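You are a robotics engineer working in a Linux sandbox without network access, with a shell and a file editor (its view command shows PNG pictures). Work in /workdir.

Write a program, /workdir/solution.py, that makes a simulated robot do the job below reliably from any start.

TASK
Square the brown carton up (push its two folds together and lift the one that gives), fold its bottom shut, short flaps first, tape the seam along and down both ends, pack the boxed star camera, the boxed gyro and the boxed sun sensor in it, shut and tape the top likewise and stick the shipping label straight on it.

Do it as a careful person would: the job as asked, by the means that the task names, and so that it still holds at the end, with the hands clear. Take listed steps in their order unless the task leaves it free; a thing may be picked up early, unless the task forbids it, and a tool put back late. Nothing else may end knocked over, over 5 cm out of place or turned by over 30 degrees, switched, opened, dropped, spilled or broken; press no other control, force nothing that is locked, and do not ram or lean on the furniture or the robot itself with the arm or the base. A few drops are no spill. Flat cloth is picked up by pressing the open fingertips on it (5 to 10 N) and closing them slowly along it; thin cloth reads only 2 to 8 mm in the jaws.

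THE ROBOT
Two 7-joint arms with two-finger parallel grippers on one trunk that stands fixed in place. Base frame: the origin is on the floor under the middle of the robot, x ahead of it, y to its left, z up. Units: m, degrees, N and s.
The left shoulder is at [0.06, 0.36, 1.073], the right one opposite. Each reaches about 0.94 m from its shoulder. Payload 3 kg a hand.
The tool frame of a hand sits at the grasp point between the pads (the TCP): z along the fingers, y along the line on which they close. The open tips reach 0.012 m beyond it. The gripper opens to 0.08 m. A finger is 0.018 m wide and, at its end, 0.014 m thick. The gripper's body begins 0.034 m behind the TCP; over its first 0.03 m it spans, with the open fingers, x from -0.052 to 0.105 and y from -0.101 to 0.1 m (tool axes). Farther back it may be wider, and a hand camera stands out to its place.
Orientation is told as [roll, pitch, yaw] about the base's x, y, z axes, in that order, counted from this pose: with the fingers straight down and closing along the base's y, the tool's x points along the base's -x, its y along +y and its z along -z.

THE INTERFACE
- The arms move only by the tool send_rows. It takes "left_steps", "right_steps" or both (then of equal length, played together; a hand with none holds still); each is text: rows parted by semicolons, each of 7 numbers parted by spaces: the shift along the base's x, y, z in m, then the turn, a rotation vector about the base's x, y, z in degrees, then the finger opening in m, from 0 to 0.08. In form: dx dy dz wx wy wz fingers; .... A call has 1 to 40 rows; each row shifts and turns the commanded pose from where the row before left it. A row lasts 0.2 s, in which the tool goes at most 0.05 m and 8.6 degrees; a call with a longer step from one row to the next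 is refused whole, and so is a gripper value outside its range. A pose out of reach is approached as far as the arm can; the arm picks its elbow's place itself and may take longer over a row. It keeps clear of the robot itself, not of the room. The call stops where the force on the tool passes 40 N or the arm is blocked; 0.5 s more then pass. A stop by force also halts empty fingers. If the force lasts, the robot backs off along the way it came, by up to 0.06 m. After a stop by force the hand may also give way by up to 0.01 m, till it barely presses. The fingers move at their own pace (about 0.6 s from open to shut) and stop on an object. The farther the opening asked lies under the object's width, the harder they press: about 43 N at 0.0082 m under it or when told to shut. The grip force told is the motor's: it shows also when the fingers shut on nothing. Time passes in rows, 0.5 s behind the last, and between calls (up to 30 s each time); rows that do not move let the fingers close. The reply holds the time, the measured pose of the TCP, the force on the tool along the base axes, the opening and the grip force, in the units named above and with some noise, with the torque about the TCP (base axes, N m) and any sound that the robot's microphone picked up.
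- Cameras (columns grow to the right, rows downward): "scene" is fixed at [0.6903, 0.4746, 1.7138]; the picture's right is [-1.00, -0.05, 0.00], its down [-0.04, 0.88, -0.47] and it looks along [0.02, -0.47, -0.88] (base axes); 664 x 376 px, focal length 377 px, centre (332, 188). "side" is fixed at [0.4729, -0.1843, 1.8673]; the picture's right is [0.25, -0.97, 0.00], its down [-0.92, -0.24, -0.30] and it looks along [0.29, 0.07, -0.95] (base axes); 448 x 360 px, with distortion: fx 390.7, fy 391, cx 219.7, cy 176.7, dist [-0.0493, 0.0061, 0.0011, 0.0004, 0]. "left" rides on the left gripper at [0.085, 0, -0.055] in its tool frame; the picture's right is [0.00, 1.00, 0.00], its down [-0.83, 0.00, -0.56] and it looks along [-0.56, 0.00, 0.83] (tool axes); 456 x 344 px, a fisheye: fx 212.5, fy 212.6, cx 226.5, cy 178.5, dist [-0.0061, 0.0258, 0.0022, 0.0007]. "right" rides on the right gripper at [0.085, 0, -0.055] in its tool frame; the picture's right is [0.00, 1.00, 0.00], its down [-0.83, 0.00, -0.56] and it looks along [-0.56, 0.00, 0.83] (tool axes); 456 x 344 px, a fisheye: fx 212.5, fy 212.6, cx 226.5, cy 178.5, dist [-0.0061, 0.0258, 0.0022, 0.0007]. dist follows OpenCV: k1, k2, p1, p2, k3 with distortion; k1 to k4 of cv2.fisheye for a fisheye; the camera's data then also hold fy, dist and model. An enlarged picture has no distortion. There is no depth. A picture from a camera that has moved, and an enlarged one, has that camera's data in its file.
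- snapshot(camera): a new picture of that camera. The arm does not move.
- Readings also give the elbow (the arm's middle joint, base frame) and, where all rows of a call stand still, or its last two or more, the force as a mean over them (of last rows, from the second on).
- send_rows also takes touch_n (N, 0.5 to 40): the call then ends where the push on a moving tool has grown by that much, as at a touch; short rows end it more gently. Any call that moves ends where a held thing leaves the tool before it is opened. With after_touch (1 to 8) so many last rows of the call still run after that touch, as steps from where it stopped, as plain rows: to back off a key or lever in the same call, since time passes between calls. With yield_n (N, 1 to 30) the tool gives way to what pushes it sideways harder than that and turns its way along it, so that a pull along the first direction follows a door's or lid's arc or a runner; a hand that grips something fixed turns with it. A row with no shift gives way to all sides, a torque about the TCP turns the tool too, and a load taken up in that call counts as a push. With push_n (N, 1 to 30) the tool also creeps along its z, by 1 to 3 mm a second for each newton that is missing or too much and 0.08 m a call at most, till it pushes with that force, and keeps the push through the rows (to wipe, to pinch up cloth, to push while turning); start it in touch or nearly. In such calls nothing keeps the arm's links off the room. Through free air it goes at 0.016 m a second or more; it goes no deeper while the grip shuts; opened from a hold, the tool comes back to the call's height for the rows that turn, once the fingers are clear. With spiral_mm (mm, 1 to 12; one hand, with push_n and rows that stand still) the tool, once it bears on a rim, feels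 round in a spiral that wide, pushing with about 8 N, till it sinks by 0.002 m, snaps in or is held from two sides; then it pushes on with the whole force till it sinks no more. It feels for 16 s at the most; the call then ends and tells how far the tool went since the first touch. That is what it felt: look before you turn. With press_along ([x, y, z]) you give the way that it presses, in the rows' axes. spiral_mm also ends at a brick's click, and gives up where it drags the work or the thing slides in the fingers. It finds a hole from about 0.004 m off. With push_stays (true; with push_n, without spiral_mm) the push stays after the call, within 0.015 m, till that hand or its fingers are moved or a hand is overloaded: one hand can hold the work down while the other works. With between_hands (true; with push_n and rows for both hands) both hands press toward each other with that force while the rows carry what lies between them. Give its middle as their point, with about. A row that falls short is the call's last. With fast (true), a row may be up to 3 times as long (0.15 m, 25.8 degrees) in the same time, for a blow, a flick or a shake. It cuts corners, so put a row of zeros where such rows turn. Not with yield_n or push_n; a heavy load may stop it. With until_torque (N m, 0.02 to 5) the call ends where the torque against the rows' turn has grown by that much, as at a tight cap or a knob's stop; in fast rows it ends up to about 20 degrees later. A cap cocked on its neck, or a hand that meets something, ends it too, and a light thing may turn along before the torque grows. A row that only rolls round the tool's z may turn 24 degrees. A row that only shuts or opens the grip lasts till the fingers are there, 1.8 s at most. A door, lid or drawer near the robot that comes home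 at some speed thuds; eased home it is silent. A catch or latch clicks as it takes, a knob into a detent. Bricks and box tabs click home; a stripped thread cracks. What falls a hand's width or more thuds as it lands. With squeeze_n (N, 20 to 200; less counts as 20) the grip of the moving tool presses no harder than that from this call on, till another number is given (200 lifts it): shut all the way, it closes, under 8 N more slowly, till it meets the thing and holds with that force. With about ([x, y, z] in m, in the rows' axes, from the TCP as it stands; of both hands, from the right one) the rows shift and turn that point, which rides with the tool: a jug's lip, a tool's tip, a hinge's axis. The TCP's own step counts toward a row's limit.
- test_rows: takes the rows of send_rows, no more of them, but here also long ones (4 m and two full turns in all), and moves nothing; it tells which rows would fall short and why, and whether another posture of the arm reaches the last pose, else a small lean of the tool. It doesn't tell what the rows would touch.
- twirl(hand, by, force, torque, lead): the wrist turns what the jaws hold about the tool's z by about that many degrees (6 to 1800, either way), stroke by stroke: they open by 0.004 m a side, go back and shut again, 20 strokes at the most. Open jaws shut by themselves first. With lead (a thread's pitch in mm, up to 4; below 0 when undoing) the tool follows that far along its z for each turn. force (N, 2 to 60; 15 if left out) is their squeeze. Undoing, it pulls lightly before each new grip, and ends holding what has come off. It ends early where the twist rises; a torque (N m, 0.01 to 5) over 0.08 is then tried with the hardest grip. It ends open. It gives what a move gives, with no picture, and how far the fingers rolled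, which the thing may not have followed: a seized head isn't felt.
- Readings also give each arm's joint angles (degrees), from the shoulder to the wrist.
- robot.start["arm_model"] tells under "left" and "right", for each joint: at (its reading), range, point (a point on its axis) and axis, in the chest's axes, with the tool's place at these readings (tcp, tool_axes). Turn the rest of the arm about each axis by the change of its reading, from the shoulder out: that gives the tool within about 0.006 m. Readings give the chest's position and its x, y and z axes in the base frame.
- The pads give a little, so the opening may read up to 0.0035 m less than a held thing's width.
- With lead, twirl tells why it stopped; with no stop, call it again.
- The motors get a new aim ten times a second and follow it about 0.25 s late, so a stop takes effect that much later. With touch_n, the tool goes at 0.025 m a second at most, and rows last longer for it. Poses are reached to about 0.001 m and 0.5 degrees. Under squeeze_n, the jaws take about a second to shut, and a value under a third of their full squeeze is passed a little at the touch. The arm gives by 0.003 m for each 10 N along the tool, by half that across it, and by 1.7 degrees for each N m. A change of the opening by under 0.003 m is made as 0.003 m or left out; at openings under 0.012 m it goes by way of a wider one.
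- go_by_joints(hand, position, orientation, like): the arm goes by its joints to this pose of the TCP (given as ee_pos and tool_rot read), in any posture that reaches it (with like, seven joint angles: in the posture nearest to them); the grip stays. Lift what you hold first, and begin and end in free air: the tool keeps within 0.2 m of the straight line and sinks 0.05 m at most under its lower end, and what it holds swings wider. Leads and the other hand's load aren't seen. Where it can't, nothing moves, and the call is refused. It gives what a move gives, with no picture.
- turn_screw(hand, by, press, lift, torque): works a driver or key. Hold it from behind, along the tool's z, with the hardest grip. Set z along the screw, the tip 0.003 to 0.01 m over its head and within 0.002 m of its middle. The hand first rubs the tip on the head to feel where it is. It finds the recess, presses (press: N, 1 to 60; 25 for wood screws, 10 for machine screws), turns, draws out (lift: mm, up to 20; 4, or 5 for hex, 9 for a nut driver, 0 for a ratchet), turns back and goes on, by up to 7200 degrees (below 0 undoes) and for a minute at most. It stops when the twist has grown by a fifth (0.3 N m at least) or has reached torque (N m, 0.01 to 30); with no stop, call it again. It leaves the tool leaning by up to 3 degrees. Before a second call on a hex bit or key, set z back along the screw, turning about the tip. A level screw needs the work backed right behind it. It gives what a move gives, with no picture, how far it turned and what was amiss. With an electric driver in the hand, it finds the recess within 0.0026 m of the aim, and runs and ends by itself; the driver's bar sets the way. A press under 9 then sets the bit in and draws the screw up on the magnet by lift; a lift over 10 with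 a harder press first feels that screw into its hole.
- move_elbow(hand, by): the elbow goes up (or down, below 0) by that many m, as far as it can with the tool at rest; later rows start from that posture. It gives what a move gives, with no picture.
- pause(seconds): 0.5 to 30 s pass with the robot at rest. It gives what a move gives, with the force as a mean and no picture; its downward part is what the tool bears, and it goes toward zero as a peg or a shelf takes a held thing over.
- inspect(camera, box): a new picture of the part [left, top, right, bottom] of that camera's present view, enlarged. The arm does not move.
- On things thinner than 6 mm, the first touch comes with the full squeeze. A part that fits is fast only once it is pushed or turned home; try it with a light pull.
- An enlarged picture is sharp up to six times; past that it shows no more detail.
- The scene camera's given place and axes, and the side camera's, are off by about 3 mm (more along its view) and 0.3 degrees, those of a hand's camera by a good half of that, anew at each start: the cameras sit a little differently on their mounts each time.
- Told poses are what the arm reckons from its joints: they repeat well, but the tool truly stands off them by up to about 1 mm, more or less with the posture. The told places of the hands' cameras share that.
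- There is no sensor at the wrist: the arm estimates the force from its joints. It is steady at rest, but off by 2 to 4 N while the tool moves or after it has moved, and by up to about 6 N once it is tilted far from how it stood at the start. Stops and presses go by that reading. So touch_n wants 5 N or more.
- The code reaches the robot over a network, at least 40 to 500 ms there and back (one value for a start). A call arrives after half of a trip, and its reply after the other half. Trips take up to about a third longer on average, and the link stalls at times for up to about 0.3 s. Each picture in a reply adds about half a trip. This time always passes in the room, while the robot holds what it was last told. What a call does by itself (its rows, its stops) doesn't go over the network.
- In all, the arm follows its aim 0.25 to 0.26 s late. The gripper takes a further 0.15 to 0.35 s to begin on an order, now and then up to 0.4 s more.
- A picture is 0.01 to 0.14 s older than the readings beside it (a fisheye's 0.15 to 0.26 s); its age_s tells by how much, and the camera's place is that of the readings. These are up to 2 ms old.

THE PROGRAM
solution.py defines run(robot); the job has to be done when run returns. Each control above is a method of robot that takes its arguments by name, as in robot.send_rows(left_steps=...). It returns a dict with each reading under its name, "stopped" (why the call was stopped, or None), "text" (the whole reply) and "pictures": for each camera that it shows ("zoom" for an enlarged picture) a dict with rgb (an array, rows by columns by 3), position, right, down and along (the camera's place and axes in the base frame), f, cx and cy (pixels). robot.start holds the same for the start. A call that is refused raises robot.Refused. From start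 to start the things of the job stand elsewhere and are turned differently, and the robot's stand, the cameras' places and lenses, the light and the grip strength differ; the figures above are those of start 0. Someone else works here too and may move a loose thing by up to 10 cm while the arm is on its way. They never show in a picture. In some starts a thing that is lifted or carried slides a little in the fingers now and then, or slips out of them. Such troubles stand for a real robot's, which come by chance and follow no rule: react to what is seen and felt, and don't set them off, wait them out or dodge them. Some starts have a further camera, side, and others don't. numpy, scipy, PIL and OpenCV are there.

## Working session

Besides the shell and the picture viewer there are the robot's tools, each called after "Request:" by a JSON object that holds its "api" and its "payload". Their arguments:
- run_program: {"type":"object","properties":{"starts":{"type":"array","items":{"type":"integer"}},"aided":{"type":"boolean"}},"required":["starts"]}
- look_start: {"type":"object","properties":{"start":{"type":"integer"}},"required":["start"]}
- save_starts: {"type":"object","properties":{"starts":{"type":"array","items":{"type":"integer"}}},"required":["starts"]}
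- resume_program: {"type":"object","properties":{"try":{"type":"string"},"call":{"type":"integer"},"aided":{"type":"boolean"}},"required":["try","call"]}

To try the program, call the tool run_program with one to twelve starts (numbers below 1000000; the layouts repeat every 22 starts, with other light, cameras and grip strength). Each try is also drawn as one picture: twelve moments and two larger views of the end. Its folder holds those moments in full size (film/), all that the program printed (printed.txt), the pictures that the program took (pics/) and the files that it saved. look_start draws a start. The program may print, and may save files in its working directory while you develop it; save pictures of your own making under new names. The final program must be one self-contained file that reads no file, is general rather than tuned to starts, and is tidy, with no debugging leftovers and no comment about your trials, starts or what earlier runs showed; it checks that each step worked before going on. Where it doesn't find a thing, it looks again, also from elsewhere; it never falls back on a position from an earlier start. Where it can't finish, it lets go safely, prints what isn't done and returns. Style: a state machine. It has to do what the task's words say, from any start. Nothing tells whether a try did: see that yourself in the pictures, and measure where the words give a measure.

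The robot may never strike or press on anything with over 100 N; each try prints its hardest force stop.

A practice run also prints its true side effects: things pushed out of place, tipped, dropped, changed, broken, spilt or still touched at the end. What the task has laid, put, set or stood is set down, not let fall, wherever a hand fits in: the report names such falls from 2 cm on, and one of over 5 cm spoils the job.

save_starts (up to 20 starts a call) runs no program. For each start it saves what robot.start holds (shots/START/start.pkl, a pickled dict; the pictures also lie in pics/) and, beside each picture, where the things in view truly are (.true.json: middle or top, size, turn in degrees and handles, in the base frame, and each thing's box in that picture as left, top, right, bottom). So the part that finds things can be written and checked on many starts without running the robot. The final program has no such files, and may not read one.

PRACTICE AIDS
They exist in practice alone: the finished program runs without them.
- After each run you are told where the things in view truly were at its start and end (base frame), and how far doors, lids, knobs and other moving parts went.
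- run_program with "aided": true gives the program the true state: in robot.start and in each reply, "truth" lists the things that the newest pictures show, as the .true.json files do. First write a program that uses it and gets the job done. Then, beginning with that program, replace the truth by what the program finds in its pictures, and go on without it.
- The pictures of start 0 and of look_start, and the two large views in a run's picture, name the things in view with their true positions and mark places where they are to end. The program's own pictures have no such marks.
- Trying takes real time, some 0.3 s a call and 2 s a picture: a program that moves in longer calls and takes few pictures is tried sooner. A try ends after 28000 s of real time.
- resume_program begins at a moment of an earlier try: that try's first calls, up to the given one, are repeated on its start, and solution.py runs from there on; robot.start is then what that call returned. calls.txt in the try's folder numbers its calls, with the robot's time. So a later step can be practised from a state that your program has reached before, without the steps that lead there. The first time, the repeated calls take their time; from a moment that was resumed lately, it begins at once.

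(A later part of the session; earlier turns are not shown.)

```bash
cd /workdir && sed -n 470,925p src/6_job.py
```

```text
        if min(self.carton[6:8]) < 38:
            raise Trouble("a long flap has sprung back")
        return "tape"

    def raise_gun(self, pose):
        """Pick the gun up and hold it ready for taping; tell how it has slipped on the way."""
        self.take_gun()
        self.travel({"right": pose})
        self.body.keep_posture("right", TAPE_POSTURE)
        slip = self.gun_slip()
        if slip is None or not is_small(slip, 0.004, 7):
            raise Trouble("the tape gun has slid in the fingers")
        return slip

    def tape(self):
        body, (top, M) = self.body, self.rim(SHUT)
        across, seam = M[:, 0], M[:, 1]

        def beside_seam(up, out=0.0):
            return touching(top + across * (0.055 + out) + seam * 0.032 + UP * up, UP, leaning(across, -40), OPEN)

        def roll(hold, *stations, **how):
            body.move([{"left": hold, "right": making_up_for(taping_pose(top, M, *at), slip)} for at in stations], **how)
            if body.pose("right").grip > 0.027:
                raise Trouble("the tape gun has caught on the carton")

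        def dab_far_wall(up, first=-0.118):
            """Press briskly, as weak jaws yield to a slow push, and deeper each time until tape is heard to unroll."""
            for along in np.arange(first, -0.104, 0.004):
                roll(hold, (-0.131, up, 12), (along, up, 12), speed=0.1, dwell=1)
                if "rip" in body.heard:
                    break
            return along

        self.reach_for_gun()
        body.keep_posture("right", GUN_POSTURE)
        hold, shut = shutting(top, M, 90, 0.007), [shutting(top, M, angle) for angle in (38, 50, 58, 66, 74, 82, 90)]
        self.travel({"left": shifted(shutting(top, M, 45), UP * 0.08)})
        body.move(solo("left", shut[0]))
        body.move(solo("left", *shut, hold), speed=0.017, dwell=2)
        try:
            slip = self.raise_gun(taping_pose(top - across * 0.16, M, -0.15, -0.01, 12))
        except Trouble:
            body.move(solo("left", *shut[::-1]), speed=0.03)
            raise
        roll(hold, (-0.147, -0.05, 12), (-0.136, -0.05, 12), speed=0.15)
        along = dab_far_wall(-0.05)
        for up in (-0.033, -0.016):
            roll(hold, (along + 0.002, up, 12), speed=0.05)
            if "rip" not in body.heard:
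                along = dab_far_wall(up, along)
        roll(hold, (-0.127, -0.008, 12), (-0.127, 0.008, 12), (-0.117, 0.015, 12), speed=0.03)
        roll(hold, (-0.104, 0.014, 12), (-0.1, 0.003, 12), speed=0.02)
        roll(hold, (0, 0.003, 5), speed=0.05)
        body.move(solo("left", shifted(hold, UP * 0.045), shifted(hold, UP * 0.055 + across * 0.12), beside_seam(0.05, 0.05), beside_seam(0.01)))
        hold = beside_seam(-0.009)
        roll(hold, (0, 0.003, 5), speed=0.02)
        roll(hold, (0.05, 0.002, -25), (0.085, 0.001, -55), (0.104, 0, -70), speed=0.08, spin=35)
        roll(hold, (0.114, 0.011, -74), (0.128, 0.008, -78), (0.135, -0.003, -82), (0.134, -0.014, -85), speed=0.03)
        roll(hold, (0.105, -0.014, -85), touch=6)
        held = slipped(body.pose("right"), slip)
        wall = np.clip((held.p + held.R @ GUN_ROLLER - top) @ seam, 0.115, 0.124)
        roll(hold, (wall - 0.006, -0.014, -85), speed=0.02, dwell=1)
        roll(hold, (wall - 0.006, -0.055, -85), speed=0.03)
        roll(hold, (wall - 0.004, -0.055, -45), speed=0.1, spin=25)
        for angle in range(-35, -22, 4):
            roll(hold, (wall - 0.001, -0.055, angle), speed=0.05, dwell=1)
            if "snap" in body.heard:
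                break
        roll(hold, (0.16, -0.048, -35), speed=0.06)
        body.move([{"left": beside_seam(0.03), "right": taping_pose(top - across * 0.14, M, 0.16, -0.03, -35)},
                   {"left": beside_seam(0.09, 0.15), "right": taping_pose(top - across * 0.17, M, 0.04, -0.03, -45)}], speed=0.2)
        self.carton[4:8] = 90
        return "put_gun_back"

    def put_gun_back(self):
        spot = self.gun_home if self.form == "top" else self.gun_rest
        if not self.grasp and moved(self.places["tape gun"], spot):
            self.reach_for_gun()
            self.take_gun()
        if self.grasp:
            self.put_on_table(spot, gun_grip(spot, 0.05))
        return "check_tape"

    def check_tape(self):
        top = self.rim(SHUT)[0]
        pictures = self.look_from({hand: looking(top + eye, top - UP * 0.03) for hand, eye in TAPE_EYES.items()})
        pictures += self.see_carton()
        far_end, seam, near_end = taped_shares(pictures, *self.rim(SHUT))
        if seam < 0.65 or min(far_end, near_end) < 0.8:
            return "tape"
        self.tick_off(self.form)
        return "tip_over" if self.form == "bottom" else "take_label"

    def spread_flaps(self):
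        """Bend the long flaps outward, to make room for the hand."""
        body, step = self.body, partial(long_flap_step, *self.rim(), inside=True)
        first = max(*self.carton[6:8], 0)
        self.travel(both_shifted(step(first, 0.055, 20, 0.016), up=0.045))
        body.move([step(first, 0.055, 20, 0.016)], speed=0.08)
        body.move([step(angle, 0.055, 20) for angle in (-20, -40, -55, -65)], speed=0.04, dwell=20)
        body.move([step(-45, 0.055, 20), step(-30, 0.06, 20)], speed=0.06)
        body.move([both_shifted(body.aim, up=0.06)])
        self.carton[6:8] = -35
        self.see_carton()
        if max(self.carton[6:8]) > -22:
            raise Trouble("a long flap has sprung back")
        return "turn_for_packing"

    # ------------------------------------------------------------ states: packing

    def turn_for_packing(self):
        self.drag("left", True, PACKING_PLACE)
        return "pack"

    def packed_place(self, name):
        way, (rim, M) = PACKING[name], self.rim()
        return vec(*(rim + M[:, 0] * way.across)[:2], self.carton[2] + 90 * way.long_grip, FLAT, FLOOR + way.floor)

    def pack(self):
        body, name = self.body, self.to_do[0]
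        grip = self.take_box(name, packing_grips(name))
        if grip is None:
            self.move_box_aside(name, self.needed_room())
            return "pack"
        way = PACKING[name]
        pose = box_grip(name, self.packed_place(name), -self.rim()[1][:, 0], way.lean, way.overhang, 0.0)
        self.travel({grip.hand: raised(pose, 0.975)})
        body.move(solo(grip.hand, shifted(pose, UP * 0.1)), speed=0.15)
        self.set_down(pose, OPEN if way.long_grip else 0.07)
        body.move(solo(grip.hand, raised(body.aim[grip.hand], 0.975)), speed=0.12)
        self.see_packed(name, body.look(grip.hand))
        return self.after_packing(name)

    def after_packing(self, name):
        self.tick_off(name)
        if name == "gyro":
            return "push_gyro_to_wall"
        self.see_carton()
        return "pack" if self.to_do[0] in BOXES else "fold_short_flaps"

    def see_packed(self, name, pictures):
        if find(name, pictures, near=[self.packed_place(name)]) is None:
            raise Trouble(f"the {name} is not seen in the carton")

    def is_in_carton(self, name):
        rim, M = self.rim()
        picture, = self.look_from({"left": looking(rim + vec(-0.05, 0.02, 0.28), rim), "right": self.parked("right")})[:1]
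        return any(np.all(np.abs((np.r_[spot, 0] - rim) @ M)[:2] < (HALF_WIDTH, HALF_LENGTH))
                   for spot in picture.spots(BOXES[name].colour, 0.05, 6e-4))

    def push_gyro_to_wall(self):
        body, hand, (rim, M) = self.body, "right", self.rim()
        foot = vec(*rim[:2], FLOOR + 0.036)

        def at(back, up=0.0):
            return Pose(foot - M[:, 0] * back + UP * up, leaning(-M[:, 0], min(17 + 400 * back, 35)), 0.02)

        self.travel({"left": self.parked("left")})
        self.travel({hand: at(0.047, 0.18)})
        body.move(solo(hand, at(0.047, 0.05)), speed=0.15)
        if not body.move(solo(hand, at(0.047)), touch=10):
            body.move(solo(hand, at(0.008)), speed=0.03)
        body.move(solo(hand, at(0.03, 0.01), at(0.03, 0.18)), speed=0.12)
        self.see_packed("gyro", body.look(hand))
        self.see_carton()
        return "pack"

    # ------------------------------------------------------------ states: the label

    def take_label(self):
        body, feeder = self.body, self.places["label feeder"]
        label = placed(feeder, FEEDER_TOP)[0]
        self.travel({"right": self.parked("right")})
        if not self.still_there("label feeder", self.look_from({"left": looking(label + vec(-0.14, 0, 0.2), label)})):
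            return "take_label"
        at = partial(peeling, self.places["label feeder"])
        self.travel({"left": at(0.075, 0.03, 0.03)}, PINCH_POSTURE)
        body.move(solo("left", at(0.06, 0.003, 0.03)), speed=0.1)
        body.move(solo("left", at(0.018, 0.003, 0.03), at(0.0195, 0.016, 0.03)), speed=0.04)
        body.set_grip("left", 0.0)
        body.load["left"] = (label_corners(*placed(feeder, FEEDER_TOP)) - body.aim["left"].p) @ body.aim["left"].R
        body.move(solo("left", at(0.06, 0.02, 0.0), at(0.12, 0.075, 0.0, 38)), speed=0.05)
        return "lay_label"

    def label_slip(self):
        """How the label, whose far end lies on the carton, has slid in the fingers; None if it is not in them."""
        shape = partial(held_label_shape, self.body.pose("left"))
        seen = fit(self.body.look(*HANDS), shape, [(0, 0, turn, 20, 48) for turn in (0, -15, 15)], (0.004, 0.004, 4, 4, 4))
        return seen.x[:3] if seen.match > 0.6 and is_small(seen.x, 0.03, 45) else None

    def lay_label(self):
        """Lay the label's far end on the carton, set it straight, and hold it down while the fingers let go."""
        body, x, slip = self.body, label_on(np.r_[self.carton, LABEL_PLACE]), np.zeros(3)

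        def at(*stage, **how):
            return making_up_for(laying(x, *stage, **how), slip)

        self.travel({"right": shifted(pressing(x, 0.07, 0.07, -35), LEFT * -0.05)})
        body.move(solo("left", raised(body.aim["left"], at(48, 38, 0.04).p[2]), at(48, 38, 0.04)), speed=0.15)
        for tries_left in (2, 1, 0):
            body.move(solo("left", at(48, 38, 0.005), at(30, 43), at(14, 48)), speed=0.03, spin=15)
            seen = self.label_slip()
            if seen is None or is_small(seen - slip, 0.012, 4) or not tries_left:
                break
            body.move(solo("left", at(30, 43), at(48, 38, 0.03)), speed=0.05, spin=20)
            slip = seen
            body.move(solo("left", at(48, 38, 0.03)), speed=0.05, spin=20)
        body.move(solo("right", pressing(x, 0.036, 0.03, -35)), speed=0.1)
        body.move(solo("right", pressing(x, 0.036, -0.006, -35)), speed=0.03, dwell=3)
        body.let_go("left", 0.014)
        body.move(solo("left", at(14, 48, grip=0.02, back=0.03)), speed=0.02)
        body.move(solo("left", at(14, 48, grip=0.02, back=0.08)), speed=0.08)
        body.move(solo("right", pressing(x, 0.036, 0.06, -35)), speed=0.1)
        return "check_laid"

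    def check_laid(self):
        if self.body.holds("left"):
            self.see_carton()
            return "lay_label"
        self.see_carton(("top", self.carton[:8]), ("labelled", np.r_[self.carton[:8], LABEL_PLACE]))
        return "press_label" if self.form == "labelled" else "take_label"

    def press_label(self):
        body, x = self.body, label_on(self.carton)
        self.travel({"left": self.parked("left")})
        self.travel({"right": pressing(x, 0.036, 0.04)})
        for along in (0.036, 0, -0.038):
            body.move(solo("right", pressing(x, along, 0.024)), speed=0.1)
            body.move(solo("right", pressing(x, along, -0.006)), speed=0.03, dwell=5)
            body.move(solo("right", pressing(x, along, 0.024)), speed=0.06)
        return "check_label"

    def check_label(self):
        self.see_carton()
        if np.all(np.abs(self.carton[8:]) < (HALF_WIDTH - LABEL_HALF_WIDTH + 0.005, HALF_LENGTH - 1.5 * LABEL_THIRD, 8)):
            self.tick_off("label")
        else:
            print("The label sticks askew or over an edge.")
        return "finish"

    # ------------------------------------------------------------ states: after a trouble, and at the end

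    def tick_off(self, step):
        self.to_do = [other for other in self.to_do if other != step]

    def free_hands(self):
        """Draw the hands back, and set a box or the gun down where it was taken from, unless it is lost."""
        body, grasp = self.body, self.grasp
        body.wait(1)
        if grasp and body.pose(grasp.hand).grip < 0.012:
            body.let_go(grasp.hand, 0.0)
            self.fallen.add(grasp.name)
            self.grasp = None
        body.back_off()
        if self.grasp:
            self.travel({OTHER[grasp.hand]: self.parked(OTHER[grasp.hand])})
            self.put_on_table(grasp.place, grasp.pose)

    def recover(self):
        """Free the hands and see where things are now."""
        self.free_hands()
        if self.form == "flat" and self.interrupted != "check_squared":
            self.interrupted = "survey"
        elif not self.interrupted.startswith("check"):
            self.see_carton()
        name = self.to_do[0]
        if self.interrupted == "pack" and name in BOXES and name not in self.places and self.is_in_carton(name):
            self.fallen.discard(name)
            self.interrupted = self.after_packing(name)
        self.search("tape gun", *(name for name in BOXES if name in self.to_do))
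        if self.edges and not self.gun_is_handy(self.places["tape gun"]):
            self.fallen.add("tape gun")
        return "set_right"

    def set_right(self):
        """Take one step toward having a fallen thing lie flat and within reach; with none left, go on with the work."""
        if not self.fallen:
            return self.interrupted
        name = min(self.fallen)
        x = self.examine(name)
        if x[3] == FLAT and (name in BOXES or self.gun_is_handy(x)):
            self.fallen.remove(name)
        elif name in BOXES:
            self.tumble(name)
        elif x[3] == UPSIDE_DOWN and (plan := self.flip_plan(x)):
            self.flip_gun(*plan)
        elif x[3] >= ON_ROLL and (plan := self.topple_plan(x)):
            self.topple_gun(x, *plan)
        else:
            self.draw_gun(x)
        return "set_right"

    def examine(self, name):
        """Look at a fallen thing from two sides, to tell how it lies."""
        at = placed(self.places[name], TABLE + 0.03)[0]
        hand = "left" if at[1] > 0.05 else "right"
        self.travel({OTHER[hand]: self.parked(OTHER[hand])})
        pictures = [self.look_from({hand: looking(at + eye * (1, SIDE[hand], 1), at)})[0] for eye in CLOSE_EYES]
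        x = find_fallen(name, pictures, self.in_front(name), self.decoys(name), self.places[name])
        if x is None:
            raise Trouble(f"cannot tell how the {name} lies")
        self.places[name] = x
        return x

    def tumble(self, name):
        """Tip a box on by a quarter turn, or else bring it where there is room for that."""
        grips, needed = tumbling_grips(name, self.places[name]), self.needed_room()
        grip = self.take_box(name, grips)
        if grip is None:
            return self.move_box_aside(name, needed)
        if self.grasp.place[3] == ON_SIDE:
            return self.put_box_down(grips[grip], ON_END, needed)
        self.put_box_down(grips[grip], FLAT, needed)

    def gun_is_handy(self, x):
        way = "right", [shifted(gun_grip(x, 0.05), UP * 0.005)], self.obstacles("tape gun")
        return self.way_cost(*way) < np.inf and self.way_strain(*way) < 10

    def gun_fits(self, x, room):
        """Whether the gun would lie safely on the table at x, this far from other things."""
        points = skin(gun_blocks(x), 0.04)
        return (gun_top(x)[0] > 0.61 and x[0] > 0.6 and points[:, 1].min() > -0.03 - self.edges["right"]
                and x[1] > 0.08 - self.edges["right"] and clearance(points, self.obstacles("tape gun")) > room)

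    def way_to_touch(self, name, x, ways):
        """The best of these (hand, first pose, last pose) to touch a thing that lies at x; None if none will do."""
        blade = [] if name in BOXES else gun_blade(x)
        return self.best_way([((hand, *way), hand, way, 1 + way[0].R[2, 2]) for hand, *way in ways
                              if clearance(hand_points(way[:1]), blade) > 0.005], self.obstacles(name))

    def approach(self, hand, pose):
        self.travel({OTHER[hand]: self.parked(OTHER[hand])})
        self.travel({hand: self.body.arms[hand].lifted(pose, pose.p[2] + 0.06)})

    def draw(self, name, hands, tops, is_good):
        """Press the fingertips on a thing at one of these points, and draw it to the nearest place that is good."""
        body, x, others = self.body, self.places[name], self.obstacles(name)
        points = skin(self.blocks(name), 0.04)
        room = min(clearance(points, others), 0.015) - 0.005
        presses = [touching(top, UP, leaning(rot_z(turn)[:, 0], lean), 0.015)
                   for top in tops for turn in range(-75, 76, 15) for lean in range(0, 61, 15)]
        presses = [(hand, press) for hand in hands for press in presses if self.way_cost(hand, [press], others) < np.inf]
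        if not presses:
            raise Trouble(f"the {name} is out of reach")
        shifts = sorted((vec(a, b, 0) for a, b in itertools.product(np.arange(-0.36, 0.37, 0.03), repeat=2)), key=np.linalg.norm)[5:]
        for margin, shift in itertools.product((0.03, 0.012), shifts):
            there = np.r_[x[:3] + shift, x[3:]]
            if (all(clearance(points + shift * share, others) > room for share in np.linspace(1, 0.1, 10)) and is_good(there, margin)
                    and (way := self.way_to_touch(name, x, [(hand, press, shifted(press, shift)) for hand, press in presses]))):
                break
        else:
            raise Trouble(f"there is no room to draw the {name} nearer")
        hand, press, _ = way
        self.approach(hand, press)
        body.move(solo(hand, shifted(press, UP * 0.025)), speed=0.1)
        if body.move(solo(hand, shifted(press, UP * -0.015)), touch=8):
            pressed = shifted(body.aim[hand], UP * -0.002)
            body.move(solo(hand, pressed, shifted(pressed, shift)), speed=0.06)
        body.move(solo(hand, shifted(body.aim[hand], UP * 0.07)), speed=0.12)
        self.places[name] = there

    def draw_box(self, name):
        x, others = self.examine(name), self.obstacles(name)
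        grips = [grip for grip in moving_grips(name, x) if grip.unease(name, x) < 1.1]

        def is_good(there, margin):
            return (there[0] > 0.58 and 0.05 - self.edges["right"] < there[1] < self.edges["left"] - 0.05
                    and any(self.way_cost(grip.hand, grip.way(name, there), others) < 0.03 / margin for grip in grips))

        size = box_size(name, x)
        middle, M = placed(x, TABLE + size[2])
        self.draw(name, HANDS, [middle + M @ ((size / 2 - 0.011) * (i, j, 0)) for i in (-1, 0, 1) for j in (-1, 0, 1)], is_good)

    def draw_gun(self, x):
        def is_good(there, margin):
            lying = toppled(there) if x[3] >= ON_ROLL else there
            hold = handle_end(lying, 1, 0) if x[3] == UPSIDE_DOWN else gun_grip(lying, 0.05)
            return (self.body.arms["right"].overreach(hold) < 0.015 - margin and self.gun_fits(there, margin) and self.gun_fits(lying, margin)
                    and clearance(hand_points([hold]), self.obstacles("tape gun")) > 0.7 * margin
                    and (self.gun_is_handy, self.flip_plan, self.topple_plan, self.topple_plan)[int(x[3])](there))

        self.draw("tape gun", ["right"], [gun_top(x), *(gun_top(x) + CIRCLE[::3] * 0.035 if x[3] < ON_ROLL else ())], is_good)

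    def topple_plan(self, x):
        """The hand's way to ease a gun that stands on edge over on its side plate; None if there is no room for that."""
        push = -gun_frame(x)[1][:, 2]
        starts = [Pose(gun_top(x) - push * 0.06 - UP * 0.008, leaning(np.cross(push, UP) * side, lean), 0.0)
                  for side in (-1, 1) for lean in range(-30, 31, 10)]
        ways = [("right", start, shifted(start, push * 0.1)) for start in starts]
        return self.way_to_touch("tape gun", x, ways) if self.gun_fits(toppled(x), 0.01) else None

    def topple_gun(self, x, hand, start, end):
        self.approach(hand, start)
        self.body.move(solo(hand, start), speed=0.08)
        self.body.move(solo(hand, end, shifted(end, UP * 0.05)), speed=0.03)
        self.places["tape gun"] = toppled(x)

    def flip_plan(self, x):
        """A grip on the end of an upturned gun's handle, a place to lay it the other way, and the poses that lead there."""
        arm, others = self.body.arms["right"], self.obstacles("tape gun")
        spots = [vec(a, b, turn, FLAT) for a in np.arange(0.62, 0.81, 0.04) for b in np.arange(-0.6, -0.15, 0.04)
                 for turn in range(-180, 180, 30) if abs(wrap(turn - x[2] - 180)) < 100]
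        spots.sort(key=lambda spot: np.linalg.norm(spot[:2] - self.gun_rest[:2]) + abs(spot[2]) / 500)
        for side in sorted((-1, 1), key=lambda side: side * cos(x[2])):
            grips = {lean: handle_end(x, side, lean) for lean in range(-30, 31, 10)}
            grip = self.best_way([(grip, "right", [grip], abs(lean) / 20) for lean, grip in grips.items()], others + gun_blocks(x)[1:])
            if grip is None:
                continue
            posture, hanging = arm.posture(grip), arm.drawn_in(Pose(grip.p + UP * 0.33, grips[0].R, 0.0), -0.01)
            for spot in spots:
                way = [hanging, *laying_down(spot, -side)]
                column = np.vstack([np.linspace(way[0].p, way[1].p, 8) - UP * below for below in (0.1, 0.15, 0.2)])
                if (max(map(arm.overreach, way)) < 0.005 and clearance(column, others) > 0.06 and self.gun_fits(spot, 0.03)
                        and self.gun_is_handy(spot) and arm.follow(posture, way) is not None):
                    return grip, spot, way
        return None

    def flip_gun(self, grip, spot, way):
        """Let the gun swing down from a light grip on its handle's end, then hold it fast and lay it down."""
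        body = self.body
        self.approach("right", grip)
        body.move(solo("right", shifted(grip, UP * 0.04)), speed=0.1)
        body.move(solo("right", grip), touch=10)
        body.move(solo("right", gripping(body.aim["right"], 0.0)), dwell=6, squeeze=20)
        if abs(body.pose("right").grip - 0.023) > 0.005:
            raise Trouble("the fingers missed the tape gun")
        body.move(solo("right", way[0]), speed=0.1, dwell=3, squeeze=20)
        body.move(solo("right", way[0]), dwell=2)
        body.move(solo("right", *way[1:]), speed=0.1, spin=30)
        body.set_grip("right", 0.05)
        body.move(solo("right", shifted(body.aim["right"], UP * 0.08)), speed=0.12)
        self.places["tape gun"] = spot

    def finish(self):
        for _ in range(3):
            try:
                self.free_hands()
                if self.body.holds("left"):
                    self.travel({"left": laying(label_on(np.r_[self.carton, LABEL_PLACE]), 48, 38, 0.01)})
                    self.body.let_go("left", 0.03)
                self.travel({hand: self.parked(hand) for hand in HANDS})
                break
            except (Trouble, self.body.robot.Refused) as trouble:
                print(f"finish: {trouble}")
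        if self.to_do:
            print("Not done:", ", ".join(self.to_do))
        return "done"


def run(robot):
    Job(robot).run()
```

```bash
cd /workdir && cat src/5_paths.py && cat exp2.py && cat tail.py
```

```text
# ---------------------------------------------------------------- how the hands work the carton

WORK_X = 0.66
PACKING_PLACE = vec(0.625, 0, 0)
TAPE_X, TAPE_TURN = 0.643, 72
SHUT = 0.0075
FLOOR = TABLE + 0.005
LABEL_PLACE = vec(-0.03, 0.01, 0)
GUN_GRIP = vec(-0.037, -0.0165, 0.029)
HANDLE_END, GUN_NOSE = vec(-0.132, -0.0165, 0.029), vec(0.15, -0.0165, 0)
GUN_ROLLER = vec(-0.1795, -0.0335, 0)
GUN_POSTURE, TAPE_POSTURE = vec(-22, 45, 32, 82, -27, 63, 15), vec(-50, 55, 63, 95, 61, 47, 66)
PINCH_SWING, PINCH_TO_CREASE = 32, 0.024
PINCH_POSTURE = vec(-20, 50, 30, 100, -125, 50, 20)

Packing = namedtuple("Packing", "long_grip lean overhang across floor")
PACKING = {"gyro": Packing(False, 28, 0.025, 0.012, 0.0), "sun sensor": Packing(True, 28, 0.0, -0.037, 0.0),
           "star camera": Packing(False, 12, 0.008, 0.02, BOXES["gyro"].size[2])}


def touching(point, normal, R, grip, finger=0):
    """Pose in which the fingertips, or only the one on the given side, touch a face at this point."""
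    tip = point + normal * (0.009 * abs(normal @ R[:, 0]) + 0.007 * abs(finger * normal @ R[:, 1]))
    return Pose(tip - R @ vec(0, finger * (grip / 2 + 0.007), 0.012), R, grip)


def back_at(point, R, grip, depth=0.012):
    """Pose with the fingers' side that faces away from the camera at the point."""
    return Pose(point - R @ vec(-0.009, 0, depth), R, grip)


Squaring = namedtuple("Squaring", "opening roll left_tilt right_tilt squeeze lift slid")
SLIDING = [Squaring(2, 0, -22, 22, -0.008, 0, 0), Squaring(2, 0, -22, 22, 0.002, 0, 0), Squaring(2, 0, -22, 22, 0.002, 0, 1),
           Squaring(2, 0, -22, 22, -0.004, 0, 1), Squaring(2, 0, 10, 10, -0.004, 0, 1), Squaring(2, 0, 10, 10, 0.01, 0, 1)]
OPENING = [Squaring(*stage, 1) for stage in (
    (2, 0, 10, 10, 0.01, 0), (10, 0, 10, 10, 0.01, 0), (30, 0, 10, 15, 0.005, 0), (55, 2, 14, 20, 0.002, 0),
    (90, 15, 28, 20, 0, 0.005), (115, 32, 33, 13, 0, 0.01), (134, 48, 36, 3, 0, 0.01))]
EASING = OPENING[-1:] + [Squaring(*stage, 1) for stage in (
    (115, 30, 35, 13, 0, 0.003), (100, 14, 36, 20, 0, 0), (90, 8, 33, 20, 0, 0), (85, 8, 30, 20, -0.02, 0))]


def squaring_step(x, work_y, stage):
    """The hands on the two folds of the carton that lay at x: it slides, opens, and rolls over its right edge."""
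    origin, M = placed(x[:3] + (vec(WORK_X, work_y, 0) - x[:3]) * stage.slid)
    left = M[:, 1]
    edge = origin + left * (0.1 * sin(stage.roll) ** 2 - HALF_LENGTH) + UP * (CARD + stage.lift)
    low = edge + 2 * HALF_LENGTH * (left * cos(stage.roll) + UP * sin(stage.roll))
    rise = stage.opening - stage.roll
    high = edge + 2 * HALF_WIDTH * (UP * sin(rise) - left * cos(rise)) + UP * CARD
    push = unit(high - low) * stage.squeeze
    return {"left": back_at(low + push, leaning(left, -stage.left_tilt), 0.04),
            "right": back_at(high - push, leaning(-left, stage.right_tilt), 0.04, 0.004)}


def squaring_steps(x, work_y, stages, parts=4):
    return [squaring_step(x, work_y, Squaring(*between))
            for a, b in zip(stages, stages[1:]) for between in np.linspace(a, b, parts + 1)[1:]]


Tipping = namedtuple("Tipping", "half start end turn roll height")


def tipping(form, x, work_y):
    """How both hands, pressing on two walls, turn the carton that is in this form a quarter away from the robot."""
    if form == "lying":
        ring = tube_ring(x)
        return Tipping(HALF_LENGTH + CARD, ring.mean(0), vec(WORK_X, work_y, TABLE + 0.1255), x[2], 35, TABLE + 0.16)
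    if form == "bottom":
        return Tipping(HALF_WIDTH + CARD, placed(x, TABLE + 0.126)[0], vec(WORK_X + 0.01, work_y, TABLE + 0.1135),
                       x[2] - 90, 30, TABLE + 0.185)
    origin, M = placed(x, TABLE + 0.1135)
    return Tipping(HALF_WIDTH + CARD, origin - M[:, 0] * 0.025, vec(WORK_X + 0.01, work_y, TABLE + 0.079), x[2], 35,
                   TABLE + 0.175)


def tipping_step(tip, share, gap, height=None, lift=0.0):
    middle = tip.start + (tip.end - tip.start) * share
    middle[2] = (height or middle[2]) + lift
    M = rot_z(tip.turn * (1 - share)) @ rot_y(90 * share - tip.roll)
    return {hand: back_at(middle + M[:, 1] * side * (tip.half + gap), M @ leaning(LEFT * side, -45), 0.03)
            for hand, side in SIDE.items()}


def short_flap_step(rim, M, angle, radius, tilt, gap=0.0):
    """Each hand's inner finger on the outside of a short flap that leans in by the angle."""
    step = {}
    for hand, side in SIDE.items():
        out = M[:, 1] * side
        normal = out * cos(angle) + UP * sin(angle)
        point = rim + out * HALF_LENGTH + (UP * cos(angle) - out * sin(angle)) * radius + normal * (CARD + gap)
        step[hand] = touching(point, normal, axes_from(-UP * cos(tilt) - out * sin(tilt), M[:, 1]), OPEN, -side)
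    return step


def long_flap_step(rim, M, angle, radius, tilt, gap=0.0, inside=False):
    """Each hand's fingertips on the outside or the inside of a long flap that leans in by the angle."""
    step = {}
    for hand, side in SIDE.items():
        out = M[:, 0] * side
        normal = (out * cos(angle) + UP * sin(angle)) * (-1 if inside else 1)
        point = rim + UP * 0.004 + out * HALF_WIDTH + (UP * cos(angle) - out * sin(angle)) * radius
        point += normal * (gap if inside else gap + CARD)
        step[hand] = touching(point, normal, leaning(out, -tilt), 0.06 if inside else OPEN)
    return step


def shutting(top, M, angle, press=0.0):
    """One fingertip on each long flap near the seam's end, following their arcs so as not to shove the carton."""
    radius, seam = 0.05, M[:, 1]
    up = radius * cos(angle) + CARD * (sin(angle) - 1) - press
    opening = 2 * (HALF_WIDTH - radius * sin(angle) + CARD * cos(angle))
    return touching(top + seam * 0.075 + UP * up, UP, leaning(seam, -30), min(opening, OPEN))


def flap_pinch(rim, turn, short, angle, grip, back=0.0):
    """The fingers astride the middle of the short flap on the seam's positive end, or of the negative long flap."""
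    out = rot_z(turn) @ (LEFT if short else -AHEAD)
    hinge = rim + (out * HALF_LENGTH if short else out * HALF_WIDTH + UP * 0.004)
    along, normal = UP * cos(angle) - out * sin(angle), out * cos(angle) + UP * sin(angle)
    return Pose(hinge + normal * CARD / 2 + along * (0.065 + back), axes_from(-along, -normal if short else normal), grip)


def gun_grip(x, grip):
    origin, M = placed(x)
    return Pose(origin + M @ GUN_GRIP, leaning(-M[:, 0]), grip)


def taping_pose(top, M, along, up, angle):
    """The gun's roller at this place on the seam's plane, with the gun's nose swung forward by the angle."""
    nose, side = M[:, 1] * sin(angle) - UP * cos(angle), -M[:, 1] * cos(angle) - UP * sin(angle)
    R = np.column_stack([-nose, side, np.cross(-nose, side)])
    return Pose(top + M[:, 1] * along + UP * up - R @ GUN_ROLLER, R, 0.0)


def box_grip(name, x, toward, lean, overhang, grip):
    """The fingers on a box's sides near its top, with its middle behind them by the overhang."""
    return Pose(placed(x, x[4] + box_size(name, x)[2] - 0.006)[0] + toward * overhang, leaning(toward, lean), grip)


class BoxGrip(namedtuple("BoxGrip", "hand turn lean overhang roll")):
    """A way to hold a box: the hand's turn against the box's length, its lean, and its place along the box.

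    A hand that is rolled toward one finger reaches farther.
    """

    def width(self, name, x):
        return box_size(name, x)[0 if self.turn % 180 else 1]

    def pose(self, name, x):
        toward, opening = rot_z(x[2] + self.turn)[:, 0], min(self.width(name, x) + 0.022, OPEN)
        return rolled(box_grip(name, x, toward, self.lean, self.overhang, opening), self.roll)

    def way(self, name, x):
        """The poses on the way down to the box. Where it barely fits, one finger goes first and nudges it."""
        pose = self.pose(name, x)
        if pose.grip - self.width(name, x) > 0.008:
            return [shifted(pose, UP * 0.045), pose]
        across = pose.R[:, 1]
        first = shifted(rolled(pose, 11), UP * 0.018 - across * 0.003)
        return [shifted(first, UP * 0.03 - across * 0.005), shifted(first, across * -0.005), shifted(first, across * 0.005),
                shifted(pose, UP * 0.01 + across * 0.005), shifted(pose, across * 0.0025)]

    def unease(self, name, x):
        return abs(self.lean) / 30 + abs(self.overhang) * 40 + abs(self.roll) / 7 + 3 * (self.width(name, x) > 0.072)


def rolled(pose, angle):
    """The pose tipped so that the finger on the positive side is the higher one."""
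    return Pose(pose.p, Rotation.from_rotvec(np.cross(pose.R[:, 1], UP) * angle, degrees=True).as_matrix() @ pose.R, pose.grip)


def packing_grips(name):
    way = PACKING[name]
    return [BoxGrip(hand, turn + 90 * way.long_grip, way.lean, way.overhang, 0) for hand in HANDS for turn in (0, 180)]


def moving_grips(name, x):
    length, width, _ = box_size(name, x)
    spans = {0: length, 180: length, **({90: width, 270: width} if length < OPEN else {})}
    return [BoxGrip(hand, turn, lean, side * (span / 2 - 0.012), roll) for hand in HANDS for turn, span in spans.items()
            for lean in range(-50, 51, 10) for side in (-1, 0, 1) for roll in ((0,) if turn % 180 or lean else (0, -15, 15))]


def tumbling_grips(name, x):
    """Grips on a top edge of a box that is on its side or end, each with what it becomes once the box is tipped on.

    A box goes from its side to its end, and from its end to lying flat.
    """
    length, width, height = box_size(name, x)
    turns, span = ((0, 180), length) if x[3] == ON_SIDE else ((90, 270), width)
    return {BoxGrip(hand, turn, lean, side * (0.006 - span / 2), 0): BoxGrip(hand, 0, lean - 90 * side, side * (height / 2 - 0.006), 0)
            for hand in HANDS for turn in turns for side, lean in ((1, 55), (-1, -35))}


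def gun_top(x):
    """The middle of the roll's upper face, or the highest point of its rim."""
    origin, M = gun_frame(x)
    return origin + M @ (GUN_HUB + UP * 0.028) + UP * (0.054 if x[3] >= ON_ROLL else 0.028)


def toppled(x):
    """Where a gun that stands on edge will lie once it has fallen on its side plate."""
    origin, M = gun_frame(x)
    return vec(*(x[:2] - M[:2, 2] * 0.075), heading(M[:, 0] - M[:, 2] * M[2, 0]), FLAT)


def handle_end(x, side, lean):
    """The fingers on the end of the gun's handle, with the camera toward its nose if the side is positive."""
    origin, M = gun_frame(x)
    return Pose(origin + M @ HANDLE_END - UP * 0.004, leaning(M[:, 0] * side, lean), 0.05)


def laying_down(x, side):
    """The poses that set a gun that hangs from its handle's end on its nose, and lower it until it lies flat at x."""
    origin, M = gun_frame(x)
    down = [Pose(origin + M @ (GUN_NOSE + AHEAD * slope / 4000 + rot_y(slope) @ (HANDLE_END - GUN_NOSE)),
                 leaning(M[:, 0] * side, side * 0.6 * slope), 0.0) for slope in range(75, -1, -15)]
    above = shifted(down[0], UP * 0.05)
    return [Pose(above.p, leaning(M[:, 0] * side), 0.0), above, *down]


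def pinching(tip, ahead, pitch, grip):
    """The fingers one above the other with their tips at this place, in a plane that slopes down ahead by the pitch.

    They come from the side within that plane, which keeps the wrist bent.
    """
    R = axes_from(ahead * cos(pitch) - UP * sin(pitch), UP) @ rot_y(PINCH_SWING)
    return Pose(tip - R[:, 2] * 0.012, R, grip)


def peeling(feeder, back, up, grip, pitch=36):
    """The fingers at the label's end that stands out from the feeder."""
    middle, M = placed(feeder, FEEDER_TOP)
    return pinching(middle - M[:, 0] * (0.019 + back) + UP * up, M[:, 0], pitch, grip)


def laying(x, slope, pitch, up=0.0, grip=0.0, back=0.0):
    """The hand that holds the label's near end while the rest slopes down to where it will lie at x."""
    middle, M = placed(x, LABEL_HEIGHT + up)
    ahead = M[:, 0]
    crease = middle + (ahead * 1.5 + (UP * sin(slope) - ahead * cos(slope)) * 2) * LABEL_THIRD
    return pinching(crease + (UP * sin(pitch) - ahead * cos(pitch)) * (PINCH_TO_CREASE + back), ahead, pitch, grip)


def held_label_shape(pose, x):
    """The label's two free thirds. x: its slip in the fingers, and how far each third bends up from their plane."""
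    held = slipped(pose, x[:3])
    across, up, ahead = (held.R @ rot_y(-PINCH_SWING)).T
    edge = held.p + held.R[:, 2] * 0.012 + ahead * PINCH_TO_CREASE + np.outer((-1, 1), across * LABEL_HALF_WIDTH)
    parts = []
    for bend in x[3:]:
        before, edge = edge, edge + (ahead * cos(bend) + up * sin(bend)) * LABEL_THIRD
        parts.append(("paper", np.vstack([before, edge])))
    return parts


def pressing(x, along, up, lean=0):
    """Both fingertips over the label that lies at x."""
    middle, M = placed(x, LABEL_HEIGHT + up)
    return touching(middle + M[:, 0] * along, UP, leaning(M[:, 0], lean), 0.03)


def low_points(steps):
    points = hand_points([pose for step in steps for pose in step.values()])
    return points[points[:, 2] < TABLE + 0.11]


def tipping_room(form, x):
    tip = tipping(form, x, x[1])
    return np.vstack([low_points([tipping_step(tip, share, gap) for share in (0, 1) for gap in (0, 0.02)]), turning_room(x)])


def squaring_room(work_y):
    """Points that the hands and the carton pass close over the table while it is squared up at this place."""
    x = vec(WORK_X, work_y, 0, 2)
    return np.vstack([low_points(squaring_steps(x, work_y, SLIDING[2:] + OPENING + EASING, 1)), skin(tube_blocks(x)),
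                      tipping_room("lying", x + (0, 0, 0, 80))])


def upending_room(upend_y):
    return tipping_room("on end", vec(WORK_X, upend_y, 0))


def turning_room(x):
    return np.vstack([placed(x)[0] + CIRCLE * radius + UP * 0.03 for radius in (0.03, 0.06, 0.09, 0.12, 0.145)])


def sliding_room(x, work_y):
    carton = [tube_blocks(x + (vec(WORK_X, work_y, 0, x[3]) - x) * share)[0] for share in (0, 0.5)]
    return np.vstack([low_points(squaring_steps(x, work_y, SLIDING[:3], 3) + [squaring_step(x, work_y, SLIDING[0])]),
                      skin(carton)])
DONE=set()
def drop_box(job,name,roll,lean):
    body=job.body
    grip=job.take_box(name,[g for g in packing_grips(name)]); hand=grip.hand
    p=shifted(body.aim[hand],UP*0.075); body.move(solo(hand,p),speed=0.1)
    M=rot_z(job.grasp.place[2]); ax=M[:,0] if roll else M[:,1]
    for sign in (1,-1):
        R=Rotation.from_rotvec(ax*sign*(roll or lean),degrees=True).as_matrix(); q=Pose(p.p,R@p.R,0)
        if hand_points([q])[:,2].min()>TABLE+0.008 and body.arms[hand].follow(body.joints(hand),[q]) is not None: break
    body.move(solo(hand,q),speed=0.1); body.let_go(hand,0.08); body.move(solo(hand,shifted(body.aim[hand],UP*0.08)))
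    job.grasp=None; job.fallen.add(name); job.interrupted='pack'; job.state='recover'; print('DROPPED',name,TAP.brief((name,)))
def hook(job):
    if MODE=='box':
        if job.state=='pack' and job.to_do[0] not in DONE:
            name=job.to_do[0]; DONE.add(name); drop_box(job,name,*DROPS[name])
        return job.state=='fold_short_flaps'
    if job.state=='tape':
        if 'gun' in DONE: return True
        DONE.add('gun'); job.gun_home=job.gun_places()[0]; job.travel({'left':job.parked('left')}); job.gun_is_handy=lambda x: True; job.flip_gun(*job.flip_plan(job.places['tape gun'])); del job.gun_is_handy
        job.fallen.add('tape gun'); job.interrupted='tape'; job.state='recover'


# ================================================================ development tail (not in the final program)
import sys, os, pickle, time, traceback
np.set_printoptions(precision=4, suppress=True, linewidth=220, legacy='1.25')
exec(open('/workdir/cfg.py').read())
SHOW = []
class Tap:
    def __init__(s, robot): s._r = robot; s.start = robot.start; s.Refused = robot.Refused; s.n = 0; s.t = robot.start.get('t', 0); s.truth = {}; s.note(robot.start)
    def note(s, r):
        if r.get('truth'): s.truth = {t['name']: t for t in r['truth']}
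    def __getattr__(s, name):
        fn = getattr(s._r, name)
        def call(**k):
            fr = sys._getframe(1)
            while fr.f_back and not isinstance(fr.f_locals.get('self'), Job): fr = fr.f_back
            try: r = fn(**k)
            except Exception as e:
                print(f'  REFUSED {name}: {str(e)[:300]}'); raise
            s.n += 1; s.t = r.get('t', s.t); s.note(r)
            line = f'  [{s.n} {s.t:.0f}s] {fr.f_code.co_name}:{fr.f_lineno} {name[:4]}'
            if 'left_ee_pos' in r:
                for h in HANDS:
                    if h + '_steps' in k or k.get('hand') == h:
                        line += f" | {h[0].upper()} {np.array(r[h+'_ee_pos'])} F{np.round(r[h+'_force']).astype(int)} g{r[h+'_grip_width']} q{np.round(r[h+'_joint angles']).astype(int)}"
                ex = [l for l in r['text'].split('\n') if l and not l.startswith(('t:', 'left_', 'right_', 'chest', 'left joints allow', 'right joints allow', 'stops so far'))]
                if ex: line += '\n      TEXT ' + ' / '.join(ex)[:400]
                if any(w in fr.f_code.co_name for w in WATCH): line += '\n      ' + s.brief()
                if fr.f_code.co_name == 'tape' and 'top' in fr.f_locals:
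                    P = Pose(vec(*r['right_ee_pos']), Rotation.from_euler('xyz', r['right_tool_rot'], degrees=True).as_matrix() @ FINGERS_DOWN, 0)
                    line += ' roller ' + str(((P.p + P.R @ GUN_ROLLER - fr.f_locals['top']) @ fr.f_locals['M']).round(4))
            else: line += ' ' + str(k.get('camera'))
            print(' '.join(line.split(' ')).replace('   ', ' ').replace('  ', ' '), flush=True)
            return r
        return call
    def brief(s, keys=None):
        out = []
        for n, t in s.truth.items():
            if keys and not any(k in n for k in keys): continue
            if 'now' in t:
                if 'back wall' in n or 'right wall' in n: continue
                w = n.split()[2:]; out.append(f"{w[0][0]}{w[1][0]}={t['now']}" if n.startswith('brown') else f"{n}={t['now']}")
            elif keys or n == 'brown carton' or any(k in n for k in SHOW): out.append(f"{n.replace('boxed ', '')} {t.get('centre', t.get('top'))} y{t.get('yaw')} t{t.get('tilt')}")
        return 'truth: ' + ' '.join(out)
_find, _fit = find, fit
def fit(*a, **k):
    f = _fit(*a, **k); FITS.append(f); return f
FITS = []
def find(name, *a, **k):
    del FITS[:]; x = _find(name, *a, **k)
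    key = {'tape gun': ('gun',), 'label feeder': ('label',), 'leaflet': ('leaflet',)}.get(name, (name,) if name in BOXES else ('brown',))
    print(f'    find {name}: {x} fits', [(round(f.match, 2), round(f.seen, 2)) + (() if x is not None else (f.x.round(3).tolist(),)) for f in FITS], TAP.brief(key)); return x
_ff = find_fallen
def find_fallen(name, *a, **k):
    del FITS[:]; x = _ff(name, *a, **k)
    best = sorted(FITS, key=lambda f: -f.match * f.seen)[:4]
    print(f'    find_fallen {name}: {x} fits', [(round(f.match, 2), round(f.seen, 2), f.x.round(3).tolist()) for f in best], TAP.brief(('gun',) if 'gun' in name else (name,))); return x
_slip = Job.gun_slip
def slip(self):
    x = None
    try: x = _slip(self)
    finally: print('    slip', self.grasp.name, x, TAP.brief((self.grasp.name,)))
    return x
Job.gun_slip = slip
_ls = Job.label_slip
def label_slip(self):
    del FITS[:]; x = _ls(self); print('    slip label', x, FITS, TAP.brief(('shipping',))); return x
Job.label_slip = label_slip
_shares = taped_shares
def taped_shares(*a):
    s = _shares(*a); print('    shares', np.round(s, 2)); return s
def run(robot):
    global TAP
    so = sys.stdout; sys.stdout = open('log.txt', 'w'); w0 = time.time(); summary = []
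    try:
        TAP = Tap(robot)
        if 'arm_model' not in robot.start or robot.start.get('t', 0) > 1:
            n, job = min((pickle.load(open('/workdir/runs/' + r, 'rb')) for r in RESUME), key=lambda nj: abs(nj[1].body.readings['t'] - robot.start['t'])); job.body.robot = TAP; TAP.n = n
            for k, v in Job(type('R', (), {'start': pickle.load(open('/workdir/shots/0/start.pkl', 'rb'))})).__dict__.items(): job.__dict__.setdefault(k, v)
        else: job = Job(TAP)
        while job.state != 'done':
            job.body.robot = None; pickle.dump((TAP.n, job), open(f'state_{TAP.n}.pkl', 'wb')); job.body.robot = TAP
            state = job.state; print(f'STATE {state} call {TAP.n} t={TAP.t:.0f} wall={time.time()-w0:.0f}', flush=True)
            SHOW[:] = sorted(job.fallen) or (["gun"] if state == "tape" else ['shipping'] if 'label' in state else job.to_do[:1] if state == 'pack' else ['gyro'] if 'gyro' in state else [])
            if hook(job): break
            job.step()
        if job.form == 'labelled': print('LABEL', job.carton, TAP.brief(('shipping', 'inside')))
        so.write(f'last state {state} t={TAP.t:.0f}\n')
    except Exception:
        traceback.print_exc(file=sys.stdout); so.write(traceback.format_exc()[-500:])
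    finally:
        sys.stdout.close(); sys.stdout = so
        so.write(''.join(l for l in open('log.txt') if not l.startswith((' ', 'STATE', 'Trace')))[:500])
```

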